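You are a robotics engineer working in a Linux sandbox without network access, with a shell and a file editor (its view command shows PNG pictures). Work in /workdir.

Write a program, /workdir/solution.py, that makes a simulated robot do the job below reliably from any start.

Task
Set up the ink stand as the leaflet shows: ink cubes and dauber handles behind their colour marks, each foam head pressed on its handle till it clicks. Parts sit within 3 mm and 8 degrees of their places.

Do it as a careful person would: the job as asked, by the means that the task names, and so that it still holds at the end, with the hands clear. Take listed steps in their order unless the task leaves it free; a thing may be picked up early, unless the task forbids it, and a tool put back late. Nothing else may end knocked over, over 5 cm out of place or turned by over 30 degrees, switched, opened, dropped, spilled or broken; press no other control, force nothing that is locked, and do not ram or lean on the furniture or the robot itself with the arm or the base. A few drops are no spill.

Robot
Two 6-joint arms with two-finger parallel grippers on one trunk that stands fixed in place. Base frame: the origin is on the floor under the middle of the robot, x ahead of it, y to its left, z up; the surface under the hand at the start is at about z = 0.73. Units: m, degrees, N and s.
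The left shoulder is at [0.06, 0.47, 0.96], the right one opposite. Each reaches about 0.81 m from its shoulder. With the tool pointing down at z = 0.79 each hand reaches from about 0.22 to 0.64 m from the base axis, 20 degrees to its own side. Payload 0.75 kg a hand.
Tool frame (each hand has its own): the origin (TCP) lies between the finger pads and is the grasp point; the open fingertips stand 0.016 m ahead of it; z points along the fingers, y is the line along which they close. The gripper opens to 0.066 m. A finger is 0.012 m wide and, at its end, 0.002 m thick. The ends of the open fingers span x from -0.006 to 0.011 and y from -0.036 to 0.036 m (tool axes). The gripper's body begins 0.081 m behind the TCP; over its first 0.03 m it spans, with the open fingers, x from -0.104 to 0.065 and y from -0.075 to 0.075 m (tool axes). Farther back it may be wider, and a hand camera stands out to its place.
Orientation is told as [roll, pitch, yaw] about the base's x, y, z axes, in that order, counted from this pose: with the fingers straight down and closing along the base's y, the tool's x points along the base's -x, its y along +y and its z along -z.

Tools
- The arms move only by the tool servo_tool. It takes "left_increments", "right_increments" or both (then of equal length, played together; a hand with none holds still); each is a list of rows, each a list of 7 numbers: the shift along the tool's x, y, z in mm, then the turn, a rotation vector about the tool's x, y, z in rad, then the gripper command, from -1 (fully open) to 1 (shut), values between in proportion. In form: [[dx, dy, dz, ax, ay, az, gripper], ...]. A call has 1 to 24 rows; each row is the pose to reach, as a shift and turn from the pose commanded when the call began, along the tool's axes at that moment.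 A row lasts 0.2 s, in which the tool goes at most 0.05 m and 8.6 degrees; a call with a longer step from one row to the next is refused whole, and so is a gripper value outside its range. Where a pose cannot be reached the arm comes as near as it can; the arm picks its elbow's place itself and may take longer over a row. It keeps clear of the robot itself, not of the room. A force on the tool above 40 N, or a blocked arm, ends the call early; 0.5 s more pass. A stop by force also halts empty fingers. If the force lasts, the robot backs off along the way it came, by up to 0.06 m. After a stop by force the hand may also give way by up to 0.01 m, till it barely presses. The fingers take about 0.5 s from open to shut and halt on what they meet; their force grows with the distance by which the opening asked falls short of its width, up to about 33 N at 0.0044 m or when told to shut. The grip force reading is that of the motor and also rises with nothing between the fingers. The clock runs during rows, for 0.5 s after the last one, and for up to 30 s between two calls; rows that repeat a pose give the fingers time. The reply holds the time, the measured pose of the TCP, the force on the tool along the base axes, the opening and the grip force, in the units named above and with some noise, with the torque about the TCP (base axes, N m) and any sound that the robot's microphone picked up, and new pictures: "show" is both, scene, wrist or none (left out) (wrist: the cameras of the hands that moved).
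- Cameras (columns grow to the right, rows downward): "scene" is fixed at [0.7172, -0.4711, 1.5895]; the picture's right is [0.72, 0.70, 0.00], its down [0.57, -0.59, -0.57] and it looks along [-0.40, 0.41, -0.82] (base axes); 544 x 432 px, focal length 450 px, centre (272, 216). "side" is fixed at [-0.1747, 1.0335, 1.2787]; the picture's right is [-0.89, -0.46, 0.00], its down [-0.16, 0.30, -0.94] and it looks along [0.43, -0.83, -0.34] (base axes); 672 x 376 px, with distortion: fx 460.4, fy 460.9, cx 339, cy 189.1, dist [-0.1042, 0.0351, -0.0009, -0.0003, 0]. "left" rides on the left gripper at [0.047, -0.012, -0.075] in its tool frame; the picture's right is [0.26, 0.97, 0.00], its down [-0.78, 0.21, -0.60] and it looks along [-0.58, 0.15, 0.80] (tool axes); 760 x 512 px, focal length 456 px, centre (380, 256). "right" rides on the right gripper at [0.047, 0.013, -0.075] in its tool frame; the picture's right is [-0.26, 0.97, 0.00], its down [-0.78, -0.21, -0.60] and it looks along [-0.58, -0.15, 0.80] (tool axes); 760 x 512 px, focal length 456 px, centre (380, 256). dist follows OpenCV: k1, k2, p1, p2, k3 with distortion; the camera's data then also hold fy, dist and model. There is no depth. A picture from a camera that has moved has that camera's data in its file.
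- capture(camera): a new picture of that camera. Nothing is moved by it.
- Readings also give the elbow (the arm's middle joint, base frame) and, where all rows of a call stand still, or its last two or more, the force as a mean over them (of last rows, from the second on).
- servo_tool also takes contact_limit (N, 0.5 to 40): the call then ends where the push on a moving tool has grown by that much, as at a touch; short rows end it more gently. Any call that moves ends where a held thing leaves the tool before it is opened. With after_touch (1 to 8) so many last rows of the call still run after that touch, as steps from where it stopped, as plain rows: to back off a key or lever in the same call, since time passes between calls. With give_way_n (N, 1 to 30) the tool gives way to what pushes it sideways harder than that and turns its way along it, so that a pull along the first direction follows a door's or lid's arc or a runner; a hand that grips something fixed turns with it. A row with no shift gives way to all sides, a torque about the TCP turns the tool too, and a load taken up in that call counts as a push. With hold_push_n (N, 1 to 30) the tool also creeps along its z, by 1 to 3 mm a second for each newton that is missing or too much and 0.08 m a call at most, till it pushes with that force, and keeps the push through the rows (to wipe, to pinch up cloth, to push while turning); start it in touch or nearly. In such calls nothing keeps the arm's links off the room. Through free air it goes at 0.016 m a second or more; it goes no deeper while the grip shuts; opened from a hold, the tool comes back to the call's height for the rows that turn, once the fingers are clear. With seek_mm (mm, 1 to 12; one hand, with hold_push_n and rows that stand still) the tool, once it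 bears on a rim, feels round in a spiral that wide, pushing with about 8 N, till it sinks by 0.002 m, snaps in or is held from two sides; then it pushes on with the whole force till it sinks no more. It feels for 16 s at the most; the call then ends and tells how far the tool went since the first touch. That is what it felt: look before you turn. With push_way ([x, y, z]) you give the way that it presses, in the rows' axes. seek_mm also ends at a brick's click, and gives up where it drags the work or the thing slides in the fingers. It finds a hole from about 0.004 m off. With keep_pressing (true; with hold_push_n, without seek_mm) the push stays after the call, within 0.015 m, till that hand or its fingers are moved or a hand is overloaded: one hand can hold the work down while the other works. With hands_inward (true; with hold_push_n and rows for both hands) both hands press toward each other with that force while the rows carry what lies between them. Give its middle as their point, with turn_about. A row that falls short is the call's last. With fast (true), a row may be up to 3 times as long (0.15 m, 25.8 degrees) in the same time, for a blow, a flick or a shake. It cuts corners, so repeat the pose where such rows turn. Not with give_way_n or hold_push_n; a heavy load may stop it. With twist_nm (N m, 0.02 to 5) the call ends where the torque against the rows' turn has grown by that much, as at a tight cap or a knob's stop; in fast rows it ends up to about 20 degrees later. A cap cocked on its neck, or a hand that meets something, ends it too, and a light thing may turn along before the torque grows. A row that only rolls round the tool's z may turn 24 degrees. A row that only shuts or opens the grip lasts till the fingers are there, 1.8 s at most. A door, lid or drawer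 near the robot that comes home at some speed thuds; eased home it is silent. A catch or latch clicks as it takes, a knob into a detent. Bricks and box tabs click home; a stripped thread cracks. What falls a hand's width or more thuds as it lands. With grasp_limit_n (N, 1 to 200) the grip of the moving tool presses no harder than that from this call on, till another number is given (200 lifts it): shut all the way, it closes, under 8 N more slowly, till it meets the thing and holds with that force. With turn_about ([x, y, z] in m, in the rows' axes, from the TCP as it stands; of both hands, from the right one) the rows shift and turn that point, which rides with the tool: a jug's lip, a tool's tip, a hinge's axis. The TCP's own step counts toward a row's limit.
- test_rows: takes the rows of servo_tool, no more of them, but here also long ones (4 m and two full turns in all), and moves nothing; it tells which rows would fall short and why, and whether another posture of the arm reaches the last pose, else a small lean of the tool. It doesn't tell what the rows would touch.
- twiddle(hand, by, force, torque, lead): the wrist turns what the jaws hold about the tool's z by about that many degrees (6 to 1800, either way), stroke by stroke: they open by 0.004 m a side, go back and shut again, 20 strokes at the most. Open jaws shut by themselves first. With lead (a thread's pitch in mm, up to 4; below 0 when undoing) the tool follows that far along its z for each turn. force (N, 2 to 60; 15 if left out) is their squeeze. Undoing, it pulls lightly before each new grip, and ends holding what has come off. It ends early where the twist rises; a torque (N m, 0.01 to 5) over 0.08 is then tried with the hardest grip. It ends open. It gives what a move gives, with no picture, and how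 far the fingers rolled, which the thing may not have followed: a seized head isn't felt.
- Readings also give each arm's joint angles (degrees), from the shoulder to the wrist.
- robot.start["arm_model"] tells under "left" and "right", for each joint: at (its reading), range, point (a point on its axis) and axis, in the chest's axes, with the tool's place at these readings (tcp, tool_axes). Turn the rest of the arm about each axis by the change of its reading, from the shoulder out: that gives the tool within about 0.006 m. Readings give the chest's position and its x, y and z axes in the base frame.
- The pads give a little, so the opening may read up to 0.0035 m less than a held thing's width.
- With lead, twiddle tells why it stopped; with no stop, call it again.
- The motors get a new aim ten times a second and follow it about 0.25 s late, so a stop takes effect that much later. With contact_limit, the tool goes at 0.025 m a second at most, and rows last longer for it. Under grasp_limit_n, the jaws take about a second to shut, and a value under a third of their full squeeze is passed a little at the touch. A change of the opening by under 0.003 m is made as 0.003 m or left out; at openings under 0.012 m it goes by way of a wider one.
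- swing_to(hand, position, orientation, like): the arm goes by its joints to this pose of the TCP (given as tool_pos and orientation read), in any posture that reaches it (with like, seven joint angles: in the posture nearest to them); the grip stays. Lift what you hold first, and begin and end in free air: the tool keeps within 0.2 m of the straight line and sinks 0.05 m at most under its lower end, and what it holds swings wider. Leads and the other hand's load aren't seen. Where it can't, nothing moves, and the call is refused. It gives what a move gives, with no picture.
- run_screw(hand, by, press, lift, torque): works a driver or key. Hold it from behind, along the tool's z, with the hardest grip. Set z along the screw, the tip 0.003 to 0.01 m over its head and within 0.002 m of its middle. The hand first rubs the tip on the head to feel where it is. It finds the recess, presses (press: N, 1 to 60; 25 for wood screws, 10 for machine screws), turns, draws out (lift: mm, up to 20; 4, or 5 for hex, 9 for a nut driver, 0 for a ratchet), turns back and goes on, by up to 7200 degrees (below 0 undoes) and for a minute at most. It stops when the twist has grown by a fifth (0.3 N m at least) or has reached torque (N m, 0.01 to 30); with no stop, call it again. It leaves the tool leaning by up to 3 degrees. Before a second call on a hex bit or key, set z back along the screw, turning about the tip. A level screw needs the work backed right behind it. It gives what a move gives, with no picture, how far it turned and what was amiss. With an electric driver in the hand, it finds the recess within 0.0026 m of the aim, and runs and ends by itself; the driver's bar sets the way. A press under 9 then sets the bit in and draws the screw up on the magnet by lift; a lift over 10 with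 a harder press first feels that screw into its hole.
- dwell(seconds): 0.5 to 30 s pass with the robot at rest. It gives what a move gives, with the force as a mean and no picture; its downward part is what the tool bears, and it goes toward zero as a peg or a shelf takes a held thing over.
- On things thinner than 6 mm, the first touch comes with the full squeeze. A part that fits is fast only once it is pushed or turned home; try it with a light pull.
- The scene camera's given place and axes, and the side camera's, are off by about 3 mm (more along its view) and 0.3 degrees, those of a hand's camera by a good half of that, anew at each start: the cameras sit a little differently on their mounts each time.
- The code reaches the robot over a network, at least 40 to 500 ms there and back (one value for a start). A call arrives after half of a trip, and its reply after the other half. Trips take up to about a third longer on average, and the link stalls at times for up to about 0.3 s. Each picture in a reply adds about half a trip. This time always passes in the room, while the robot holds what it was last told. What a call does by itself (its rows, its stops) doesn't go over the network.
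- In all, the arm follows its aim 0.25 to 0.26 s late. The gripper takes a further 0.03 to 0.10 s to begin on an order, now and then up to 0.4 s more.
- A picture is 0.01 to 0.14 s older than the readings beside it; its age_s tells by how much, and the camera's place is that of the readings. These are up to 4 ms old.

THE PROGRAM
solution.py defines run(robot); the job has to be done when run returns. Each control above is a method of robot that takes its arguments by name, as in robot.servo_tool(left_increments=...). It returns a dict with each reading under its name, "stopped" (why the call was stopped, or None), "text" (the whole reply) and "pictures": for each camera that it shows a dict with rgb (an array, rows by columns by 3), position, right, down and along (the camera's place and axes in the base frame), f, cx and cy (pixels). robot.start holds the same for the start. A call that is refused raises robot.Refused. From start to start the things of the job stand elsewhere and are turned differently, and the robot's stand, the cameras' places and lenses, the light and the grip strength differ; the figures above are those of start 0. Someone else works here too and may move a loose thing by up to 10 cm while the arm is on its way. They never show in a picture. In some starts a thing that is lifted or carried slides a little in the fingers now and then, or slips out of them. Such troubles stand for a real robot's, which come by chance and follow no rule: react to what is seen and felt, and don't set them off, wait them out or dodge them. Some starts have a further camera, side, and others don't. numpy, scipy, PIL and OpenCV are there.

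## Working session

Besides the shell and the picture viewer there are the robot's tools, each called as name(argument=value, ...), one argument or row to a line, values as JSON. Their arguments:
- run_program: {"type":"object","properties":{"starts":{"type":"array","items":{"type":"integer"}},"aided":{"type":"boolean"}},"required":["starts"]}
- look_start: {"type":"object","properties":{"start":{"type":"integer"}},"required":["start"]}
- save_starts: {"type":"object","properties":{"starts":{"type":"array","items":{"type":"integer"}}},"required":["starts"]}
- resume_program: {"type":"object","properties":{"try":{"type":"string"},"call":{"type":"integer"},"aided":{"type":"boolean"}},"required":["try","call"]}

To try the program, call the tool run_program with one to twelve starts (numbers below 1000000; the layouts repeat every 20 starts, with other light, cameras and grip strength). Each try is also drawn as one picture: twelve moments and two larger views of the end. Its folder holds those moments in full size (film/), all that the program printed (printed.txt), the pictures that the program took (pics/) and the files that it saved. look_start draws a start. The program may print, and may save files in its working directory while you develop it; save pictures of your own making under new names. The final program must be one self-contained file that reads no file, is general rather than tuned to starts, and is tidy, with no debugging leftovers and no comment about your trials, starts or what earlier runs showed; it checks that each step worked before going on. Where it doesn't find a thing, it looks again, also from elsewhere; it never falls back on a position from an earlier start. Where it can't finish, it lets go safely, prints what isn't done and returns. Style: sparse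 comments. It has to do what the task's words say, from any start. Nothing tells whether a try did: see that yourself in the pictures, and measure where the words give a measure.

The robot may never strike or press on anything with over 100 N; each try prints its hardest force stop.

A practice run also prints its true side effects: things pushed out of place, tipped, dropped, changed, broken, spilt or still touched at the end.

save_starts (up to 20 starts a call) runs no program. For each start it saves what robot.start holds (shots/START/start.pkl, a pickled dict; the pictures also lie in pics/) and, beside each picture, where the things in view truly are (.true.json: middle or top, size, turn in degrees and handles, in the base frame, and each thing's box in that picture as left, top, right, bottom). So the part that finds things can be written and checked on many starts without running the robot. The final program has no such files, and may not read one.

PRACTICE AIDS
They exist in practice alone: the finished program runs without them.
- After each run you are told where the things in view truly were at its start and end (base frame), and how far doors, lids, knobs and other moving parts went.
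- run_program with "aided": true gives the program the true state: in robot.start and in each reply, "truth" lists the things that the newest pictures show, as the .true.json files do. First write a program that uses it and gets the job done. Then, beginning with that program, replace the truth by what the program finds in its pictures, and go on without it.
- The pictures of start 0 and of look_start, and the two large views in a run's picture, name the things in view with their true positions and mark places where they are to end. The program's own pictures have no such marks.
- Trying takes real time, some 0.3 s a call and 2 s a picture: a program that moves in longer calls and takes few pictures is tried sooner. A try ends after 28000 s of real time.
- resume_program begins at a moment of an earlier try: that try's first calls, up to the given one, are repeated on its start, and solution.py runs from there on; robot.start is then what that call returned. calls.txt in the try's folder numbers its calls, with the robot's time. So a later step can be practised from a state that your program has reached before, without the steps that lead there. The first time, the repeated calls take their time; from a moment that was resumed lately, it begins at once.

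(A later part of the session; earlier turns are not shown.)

View /workdir/v/left.png

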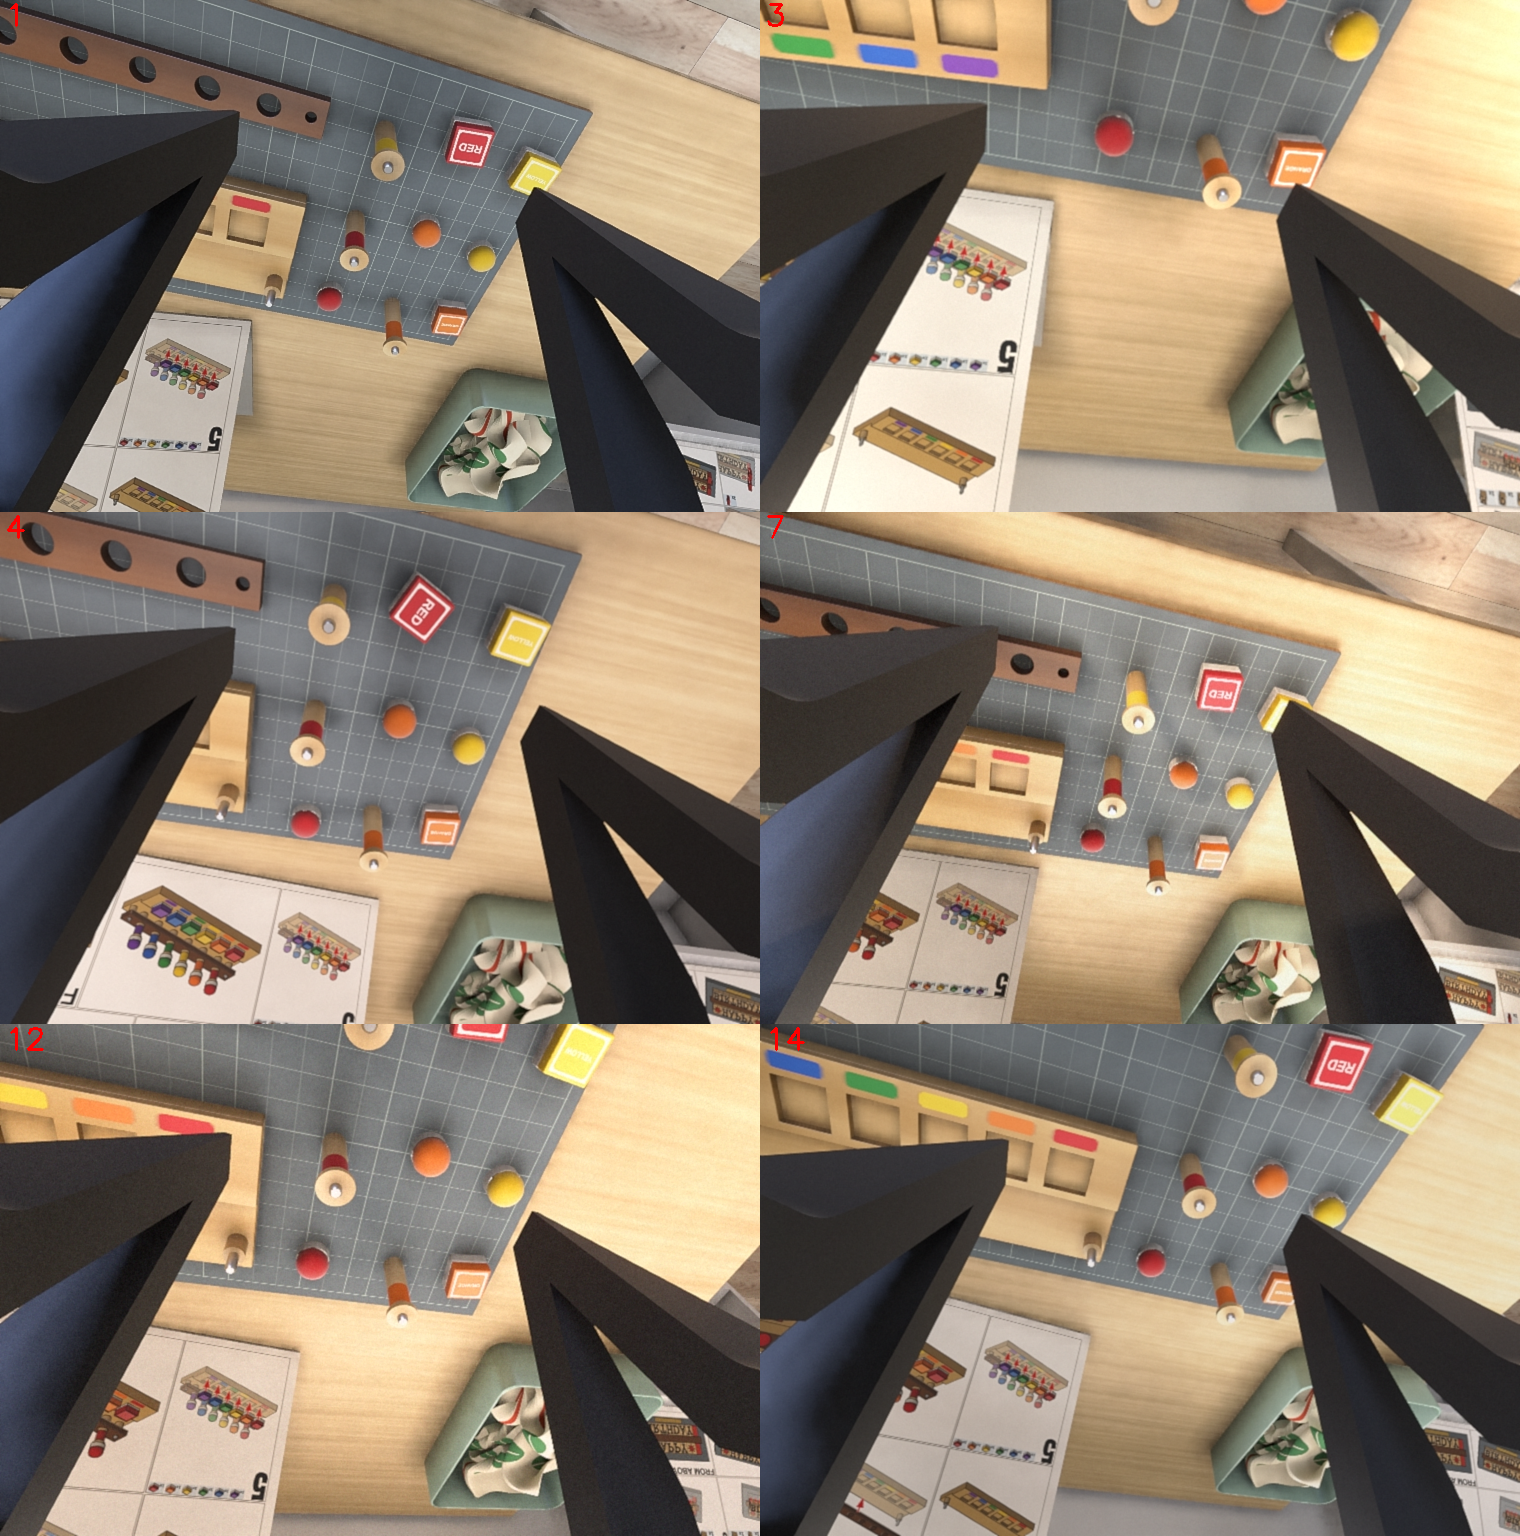

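View /workdir/v/right.png

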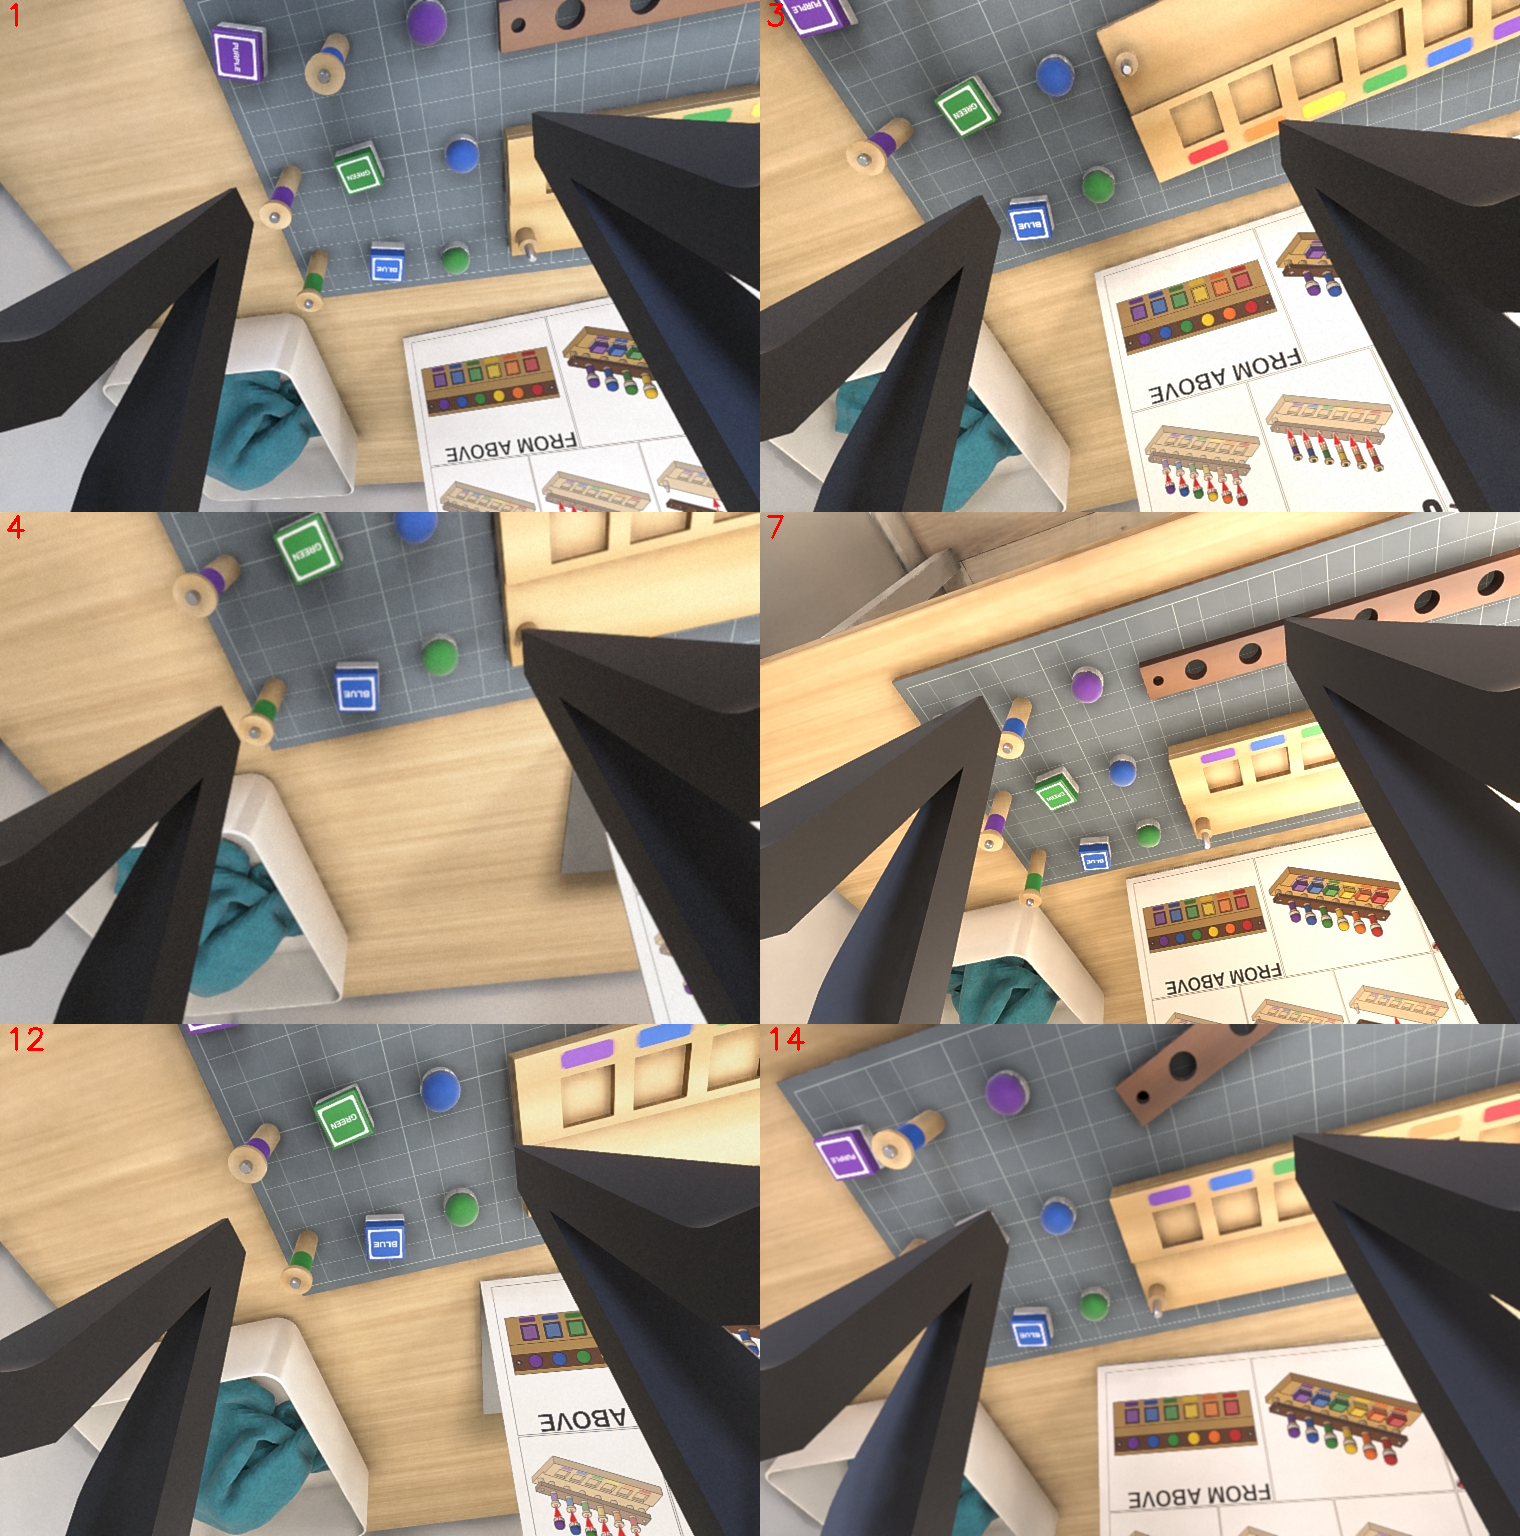

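```bash
cd /workdir; mkdir -p dev; cat > dev/base.py <<'EOF'
import numpy as np, pickle, time
from scipy.spatial.transform import Rotation as Rot
R0 = np.diag([-1.0, 1.0, -1.0])
def rpy2R(o): return Rot.from_euler('xyz', o, degrees=True).as_matrix() @ R0
def R2rpy(R): return Rot.from_matrix(R @ R0).as_euler('xyz', degrees=True)
LOG = []
class Arm:
    def __init__(s, robot, side):
        s.r, s.side = robot, side
        s.last = robot.start
        s.cp = np.array(robot.start[side + '_tool_pos'])
        s.cR = rpy2R([0, 0, 0])
        s.g = -1
    def pos(s): return np.array(s.last[s.side + '_tool_pos'])
    def R(s): return rpy2R(s.last[s.side + '_orientation'])
    def go(s, p=None, rpy=None, g=None, step=0.03, hold=1, **kw):
        p = s.cp if p is None else np.array(p, float)
        R = s.cR if rpy is None else rpy2R(rpy)
        if g is not None: s.g = g
        d = s.cR.T @ (p - s.cp); w = Rot.from_matrix(s.cR.T @ R).as_rotvec()
        n = int(max(1, np.ceil(np.linalg.norm(d) / step), np.ceil(np.linalg.norm(w) / 0.12)))
        rows = [list(d * 1000 * k / n) + list(w * k / n) + [s.g] for k in range(1, n + 1)]
        rows += [rows[-1]] * hold
        s.last = s.r.servo_tool(**{s.side + '_increments': rows}, **kw)
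        s.cp, s.cR = p, R
        L = s.last
        print(s.side, 'cmd', np.round(p, 4), np.round(R2rpy(R), 1), 'got', L[s.side + '_tool_pos'], L[s.side + '_orientation'], 'F', L[s.side + '_ft_force'], 'w', L[s.side + '_width'], L[s.side + '_grip_force'], 't', L['clock'], L['stopped'])
        LOG.append(L)
        return L
    def snap(s):
        L = s.r.capture(camera=s.side)
        LOG.append(L)
        return L
EOF
cat dev/base.py > solution.py; cat >> solution.py <<'EOF'
def run(robot):
    import os
    print(os.getcwd(), os.listdir('.'), [a for a in dir(robot) if not a.startswith('_')])
    print(robot.start.keys())
    L, R = Arm(robot, 'left'), Arm(robot, 'right')
    R.go([0.33, -0.35, 1.0])
    L.go([0.42, 0.03, 1.0], [0, -20, -10]); r = L.snap(); print(r.keys()); print(r['text'])
    L.go([0.52, 0.03, 0.95], [0, -25, -10]); L.snap()
    L.go([0.54, -0.08, 0.95], [0, -25, -10]); L.snap()
    r = L.go([0.45, 0.05, 0.9], [0, 0, 0], show='both'); print(r.keys()); print(r['text']); print(r.get('truth'))
    L.go([0.49, 0.10, 0.83], [0, 0, 0]); L.snap()
    L.go([0.40, 0.2, 0.90], [0, 0, 0])
    L.go([0.40, 0.2, 0.85], [0, 0, 0]); L.snap()
    L.go([0.33, 0.26, 0.85], [0, 0, 0]); L.snap()
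    L.go(g=0); L.snap()
    L.go(g=1, hold=4); L.snap()
    L.go(g=-1, hold=4)
    L.go([0.33, 0.26, 0.95], [0, 0, 0])
    L.go([0.3, 0.15, 0.95], [0, 35, 0]); L.snap()
    L.go([0.3, 0.15, 0.86], [0, -30, 0]); L.snap()
    pickle.dump(LOG, open('log.pkl', 'wb'))
EOF
```

```text
(no output)
```

run_program(
  starts=[0],
  aided=true,
)

```text
start 0: the program ran to its end; ended at 30 s after 25 calls; force stops 0; side effects: none; picture: runs/003_start0/film.png
truly, at the start (base frame, m): ink stand base middle [0.48, -0.02, 0.765], turned -90.0 degrees; dauber rail middle [0.324, -0.023, 0.745], turned -114.0 degrees; ink cube middle [0.329, 0.256, 0.75], turned -83.0 degrees; dauber handle middle [0.432, 0.188, 0.775], turned -90.0 degrees; ink cube middle [0.524, 0.319, 0.75], turned -83.0 degrees; dauber handle middle [0.53, 0.256, 0.775], turned -90.0 degrees; ink cube middle [0.339, 0.321, 0.75], turned -95.0 degrees; dauber handle middle [0.343, 0.189, 0.775], turned -90.0 degrees; ink cube middle [0.429, -0.298, 0.75], turned -82.0 degrees; dauber handle middle [0.521, -0.362, 0.775], turned -90.0 degrees; ink cube middle [0.531, -0.295, 0.75], turned -103.0 degrees; dauber handle middle [0.336, -0.292, 0.775], turned -90.0 degrees; ink cube middle [0.338, -0.359, 0.75], turned -95.0 degrees; dauber handle middle [0.429, -0.359, 0.775], turned -90.0 degrees; foam head middle [0.531, 0.187, 0.751], turned -90.0 degrees; foam head middle [0.424, 0.255, 0.751], turned -90.0 degrees
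truly, at the end (base frame, m): ink stand base middle [0.48, -0.02, 0.765], turned -90.0 degrees; dauber rail middle [0.324, -0.023, 0.745], turned -114.0 degrees; ink cube middle [0.329, 0.256, 0.75], turned -83.0 degrees; dauber handle middle [0.432, 0.188, 0.775], turned -90.0 degrees; ink cube middle [0.524, 0.319, 0.75], turned -83.0 degrees; dauber handle middle [0.53, 0.256, 0.775], turned -90.0 degrees; ink cube middle [0.339, 0.321, 0.75], turned -95.0 degrees; dauber handle middle [0.343, 0.189, 0.775], turned -90.0 degrees; ink cube middle [0.429, -0.298, 0.75], turned -82.0 degrees; dauber handle middle [0.521, -0.362, 0.775], turned -90.0 degrees; ink cube middle [0.531, -0.295, 0.75], turned -103.0 degrees; dauber handle middle [0.336, -0.292, 0.775], turned -90.0 degrees; ink cube middle [0.338, -0.359, 0.75], turned -95.0 degrees; dauber handle middle [0.429, -0.359, 0.775], turned -90.0 degrees; foam head middle [0.531, 0.187, 0.751], turned -90.0 degrees; foam head middle [0.424, 0.255, 0.751], turned -90.0 degrees
[0.024, 0.024, 0.072], 'yaw': -90.0, 'tilt': 0, 'foot_top_z': [0.739, 0.81]}, {'name': 'ink cube', 'centre': [0.429, -0.298, 0.75], 'size': [0.032, 0.032, 0.023], 'yaw': -82.0, 'tilt': 0, 'foot_top_z': [0.739, 0.762]}, {'name': 'dauber handle', 'centre': [0.521, -0.362, 0.775], 'size': [0.024, 0.024, 0.072], 'yaw': -90.0, 'tilt': 0, 'foot_top_z': [0.739, 0.81]}, {'name': 'ink cube', 'centre': [0.531, -0.295, 0.75], 'size': [0.032, 0.032, 0.023], 'yaw': -103.0, 'tilt': 0, 'foot_top_z': [0.739, 0.762]}, {'name': 'dauber handle', 'centre': [0.336, -0.292, 0.775], 'size': [0.024, 0.024, 0.072], 'yaw': -90.0, 'tilt': 0, 'foot_top_z': [0.739, 0.81]}, {'name': 'ink cube', 'centre': [0.338, -0.359, 0.75], 'size': [0.032, 0.032, 0.023], 'yaw': -95.0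, 'tilt': 0, 'foot_top_z': [0.739, 0.762]}, {'name': 'dauber handle', 'centre': [0.429, -0.359, 0.775], 'size': [0.024, 0.024, 0.072], 'yaw': -90.0, 'tilt': 0, 'foot_top_z': [0.739, 0.81]}, {'name': 'foam head', 'centre': [0.531, 0.187, 0.751], 'size': [0.027, 0.027, 0.024], 'yaw': -90.0, 'tilt': 0, 'foot_top_z': [0.739, 0.762]}, {'name': 'foam head', 'centre': [0.424, 0.255, 0.751], 'size': [0.027, 0.027, 0.024], 'yaw': -90.0, 'tilt': 0, 'foot_top_z': [0.739, 0.762]}]
left cmd [0.49 0.1  0.83] [0. 0. 0.] got [0.4726, 0.1969, 0.8347] [0.1, 0.2, 0.0] F [1.7, -0.3, 4.5] w 0.066 0.0 t 11.3 None
left cmd [0.4 0.2 0.9] [0. 0. 0.] got [0.3819, 0.2964, 0.8975] [0.4, 0.9, -0.2] F [10.5, -6.1, -4.9] w 0.066 0.1 t 13.6 None
left cmd [0.4  0.2  0.85] [0. 0. 0.] got [0.3824, 0.2965, 0.8555] [-0.1, 0.1, -0.3] F [1.6, -0.8, 4.2] w 0.066 0.0 t 14.9 None
left cmd [0.33 0.26 0.85] [0. 0. 0.] got [0.3098, 0.3577, 0.8516] [0.3, 1.0, -0.3] F [9.4, -5.3, -3.9] w 0.066 0.0 t 16.8 None
left cmd [0.33 0.26 0.85] [0. 0. 0.] got [0.3094, 0.3583, 0.8511] [0.2, 0.8, -0.4] F [8.8, -5.2, -3.8] w 0.033 0.0 t 18.3 None
left cmd [0.33 0.26 0.85] [0. 0. 0.] got [0.3093, 0.3585, 0.8512] [0.2, 0.8, -0.4] F [5.5, -2.5, -5.5] w 0.0 25.9 t 20.4 None
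left cmd [0.33 0.26 0.85] [0. 0. 0.] got [0.3093, 0.3586, 0.8512] [0.3, 0.7, -0.5] F [4.8, -1.0, -3.3] w 0.066 0.0 t 22.7 None
left cmd [0.33 0.26 0.95] [0. 0. 0.] got [0.3098, 0.3586, 0.9487] [0.5, 1.2, -0.4] F [0.5, -0.4, -6.9] w 0.066 0.2 t 24.3 None
left cmd [0.3  0.15 0.95] [ 0. 35.  0.] got [0.2811, 0.2502, 0.9534] [0.4, 35.2, -0.2] F [-9.1, 5.8, -1.1] w 0.066 0.1 t 26.4 None
left cmd [0.3  0.15 0.86] [  0. -30.   0.] got [0.2827, 0.2476, 0.8668] [0.1, -30.0, -0.1] F [0.6, -1.0, 4.8] w 0.066 0.1 t 29.5 None
```

```bash
cd /workdir; ls -R runs/003_start0; cut -c1-700 runs/003_start0/printed.txt; cat runs/003_start0/calls.txt | cut -c1-300
```

```text
runs/003_start0:
calls.txt
film
film.png
log.pkl
pics
printed.txt
solution.py

runs/003_start0/film:
00_0s.png
01_6s.png
02_6s.png
03_10s.png
04_10s.png
05_15s.png
06_15s.png
07_20s.png
08_20s.png
09_26s.png
10_26s.png
11_30s.png

runs/003_start0/pics:
000_left.json
000_left.png
000_right.json
000_right.png
000_scene.json
000_scene.png
000_side.json
000_side.png
003_left.json
003_left.png
006_left.json
006_left.png
008_left.json
008_left.png
009_left.json
009_left.png
009_scene.json
009_scene.png
011_left.json
011_left.png
015_left.json
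015_left.png
017_left.json
017_left.png
019_left.json
019_left.png
022_left.json
022_left.png
027_left.json
027_left.png
029_left.json
029_left.png
/workdir/runs/003_start0 ['.link', 'solution.py', 'printed.txt', 'pics'] ['Refused', 'start']
dict_keys(['stopped', 'text', 'clock', 'left_tool_pos', 'left_orientation', 'left_ft_force', 'left_torque', 'left_width', 'left_grip_force', 'left_joint angles', 'left_elbow', 'right_tool_pos', 'right_orientation', 'right_ft_force', 'right_torque', 'right_width', 'right_grip_force', 'right_joint angles', 'right_elbow', 'chest position', 'chest axes', 'truth', 'pictures', 'arm_model'])
right cmd [ 0.33 -0.35  1.  ] [0. 0. 0.] got [0.3327, -0.3478, 1.0006] [-0.1, 0.8, 0.2] F [8.8, 3.9, 0.1] w 0.066 0.0 t 2.0 None
left cmd [0.42 0.03 1.  ] [  0. -20. -10.] got [0.4179, 0.0293, 0.9989] [0.7, -19.1, -10.3] F [-0.5, 1.0, 2.5] w 0.066 0.1 t 4.1 None
dict_keys(['stopped', 'text', 'taken', 'truth', 'pictures'])
taken
left cmd [0.52 0.03 0.95] [  0. -25. -10.] got [0.5168, 0.0315, 0.9484] [0.4, -23.9, -10.2] F [-15.4, 17.4, -3.1] w 0.066 0.0 t 6.0 None
left cmd [ 0.54 -0.08  0.95] [  0. -25. -10.] got [0.5205, 0.0165, 0.9485] [0.2, -24.2, -10.2] F [-7.5, 7.8, -0.3] w 0.066 0.0 t 7.1 None
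left cmd [0.45 0.05 0.9 ] [0. 0. 0.] got [0.4305, 0.1498, 0.8912] [1.1, 1.3, -0.1] F [12.3, -9.6, -2.0] w 0.066 0.0 t 9.5 None
dict_keys(['stopped', 'text', 'clock', 'left_tool_pos', 'left_orientation', 'left_ft_force', 'left_torque', 'left_width', 'left_grip_force', 'left_joint angles', 'left_elbow', 'right_tool_pos', 'right_orientation', 'right_ft_force', 'right_torque', 'right_width', 'right_grip_force', 'right_joint angles', 'right_elbow', "left joints allow a turn about the tool's z of", 'chest position', 'chest axes', 'truth', 'pictures'])
clock: 9.5
left_tool_pos: [0.4305, 0.1498, 0.8912]
left_orientation: [1.1, 1.3, -0.1]
left_ft_force: [12.3, -9.6, -2.0]
left_torque: [0.1, 0.08, 0.01]
left_width: 0.066
left_grip_force: 0.0
left_joint angles: [40.8, 32.1, 0.0, 75.7, 0.1, 74.0, 40.6]
left_elbow: [0.2189, 0.333, 1.1818]
right_tool_pos: [0.3315, -0.3483, 1.0006]
right_orientation: [-0.2, 0.9, 0.2]
right_ft_force: [6.8, 2.3, 0.3]
right_torque: [0.08, -0.22, -0.04]
right_width: 0.066
right_grip_force: 0.1
right_joint angles: [24.0, -9.7, 0.0, 112.4, 0.2, 78.3, 23.7]
right_elbow: [0.0669, -0.4671, 1.266]
left joints allow a turn about the tool's z of: [210.0, -130.0]
chest position: [-0.0, 0.0, 0.9601]
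chest axes: [[1.0, 0.0, 0.0], [0.0, 1.0, 0.0], [0.0, 0.0, 1.0]]
[{'name': 'ink stand base', 'centre': [0.48, -0.02, 0.765], 'size': [0.32, 0.12, 0.053], 'yaw': -90.0, 'tilt': 0, 'foot_top_z': [0.739, 0.792]}, {'name': 'dauber rail', 'centre': [0.324, -0.023, 0.745], 'size': [0.32, 0.032, 0.012], 'yaw': -114.0, 'tilt': 0, 'foot_top_z': [0.739, 0.751]}, {'name': 'ink cube', 'centre': [0.329, 0.256, 0.75], 'size': [0.032, 0.032, 0.023], 'yaw': -83.0, 'tilt': 0, 'foot_top_z': [0.739, 0.762]}, {'name': 'dauber handle', 'centre': [0.432, 0.188, 0.775], 'size': [0.024, 0.024, 0.072], 'yaw': -90.0, 'tilt': 0, 'foot_top_z': [0.739, 0.81]}, {'name': 'ink cube', 'centre': [0.524, 0.319, 0.75], 'size': [0.032, 0.032, 0.023], 'yaw': -83.0, 'tilt': 0, 'foot_top_z': [0
left cmd [0.49 0.1  0.83] [0. 0. 0.] got [0.4726, 0.1969, 0.8347] [0.1, 0.2, 0.0] F [1.7, -0.3, 4.5] w 0.066 0.0 t 11.3 None
left cmd [0.4 0.2 0.9] [0. 0. 0.] got [0.3819, 0.2964, 0.8975] [0.4, 0.9, -0.2] F [10.5, -6.1, -4.9] w 0.066 0.1 t 13.6 None
left cmd [0.4  0.2  0.85] [0. 0. 0.] got [0.3824, 0.2965, 0.8555] [-0.1, 0.1, -0.3] F [1.6, -0.8, 4.2] w 0.066 0.0 t 14.9 None
left cmd [0.33 0.26 0.85] [0. 0. 0.] got [0.3098, 0.3577, 0.8516] [0.3, 1.0, -0.3] F [9.4, -5.3, -3.9] w 0.066 0.0 t 16.8 None
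left cmd [0.33 0.26 0.85] [0. 0. 0.] got [0.3094, 0.3583, 0.8511] [0.2, 0.8, -0.4] F [8.8, -5.2, -3.8] w 0.033 0.0 t 18.3 None
left cmd [0.33 0.26 0.85] [0. 0. 0.] got [0.3093, 0.3585, 0.8512] [0.2, 0.8, -0.4] F [5.5, -2.5, -5.5] w 0.0 25.9 t 20.4 None
left cmd [0.33 0.26 0.85] [0. 0. 0.] got [0.3093, 0.3586, 0.8512] [0.3, 0.7, -0.5] F [4.8, -1.0, -3.3] w 0.066 0.0 t 22.7 None
left cmd [0.33 0.26 0.95] [0. 0. 0.] got [0.3098, 0.3586, 0.9487] [0.5, 1.2, -0.4] F [0.5, -0.4, -6.9] w 0.066 0.2 t 24.3 None
left cmd [0.3  0.15 0.95] [ 0. 35.  0.] got [0.2811, 0.2502, 0.9534] [0.4, 35.2, -0.2] F [-9.1, 5.8, -1.1] w 0.066 0.1 t 26.4 None
left cmd [0.3  0.15 0.86] [  0. -30.   0.] got [0.2827, 0.2476, 0.8668] [0.1, -30.0, -0.1] F [0.6, -1.0, 4.8] w 0.066 0.1 t 29.5 None
1 2.0 s servo_tool
2 4.1 s servo_tool
3 4.2 s capture
4 6.0 s servo_tool
5 6.2 s capture
6 7.1 s servo_tool
7 7.3 s capture
8 9.5 s servo_tool
9 11.3 s servo_tool
10 11.5 s capture
11 13.6 s servo_tool
12 14.9 s servo_tool
13 15.0 s capture
14 16.8 s servo_tool
15 16.9 s capture
16 18.3 s servo_tool
17 18.4 s capture
18 20.4 s servo_tool
19 20.5 s capture
20 22.7 s servo_tool
21 24.3 s servo_tool
22 26.4 s servo_tool
23 26.6 s capture
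24 29.5 s servo_tool
25 29.6 s capture
```

View /workdir/runs/003_start0/film.png

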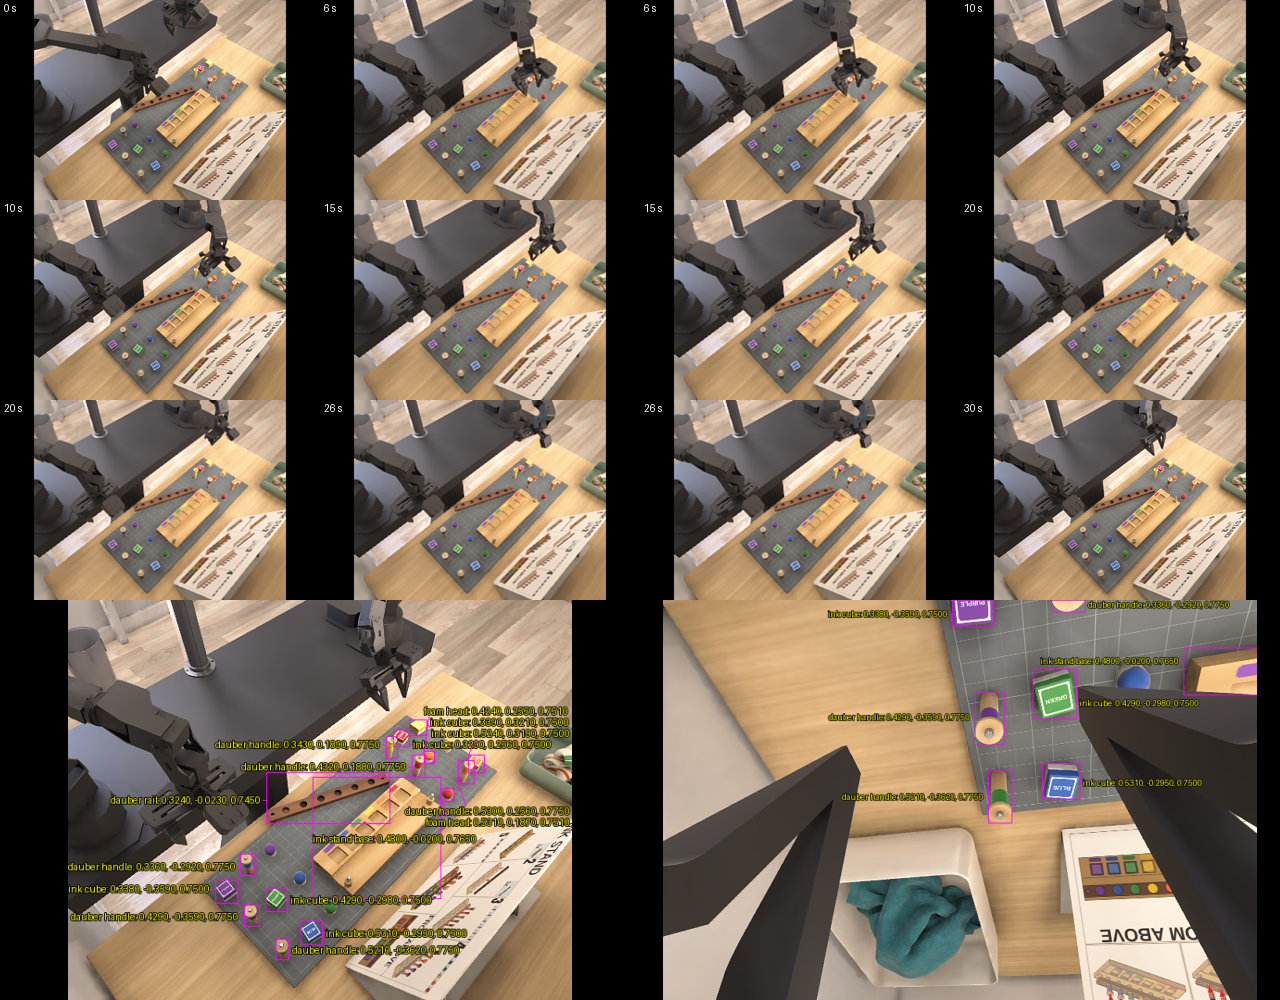

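```bash
cd /workdir; python3 -c "
import cv2, numpy as np
d='runs/003_start0/pics/'
a=[cv2.imread(d+f'{n:03d}_left.png') for n in (3,6,8,9,11,15,17,19,22,27,29)]
cv2.imwrite('v/a.png',np.vstack([cv2.resize(cv2.rotate(x,cv2.ROTATE_180),None,fx=2,fy=2,interpolation=cv2.INTER_CUBIC) for x in a[:2]]))
b=a[3:]
cv2.imwrite('v/b.png',np.vstack([np.hstack(b[k:k+2]) for k in range(0,8,2)]))
"
```

```text
(no output)
```

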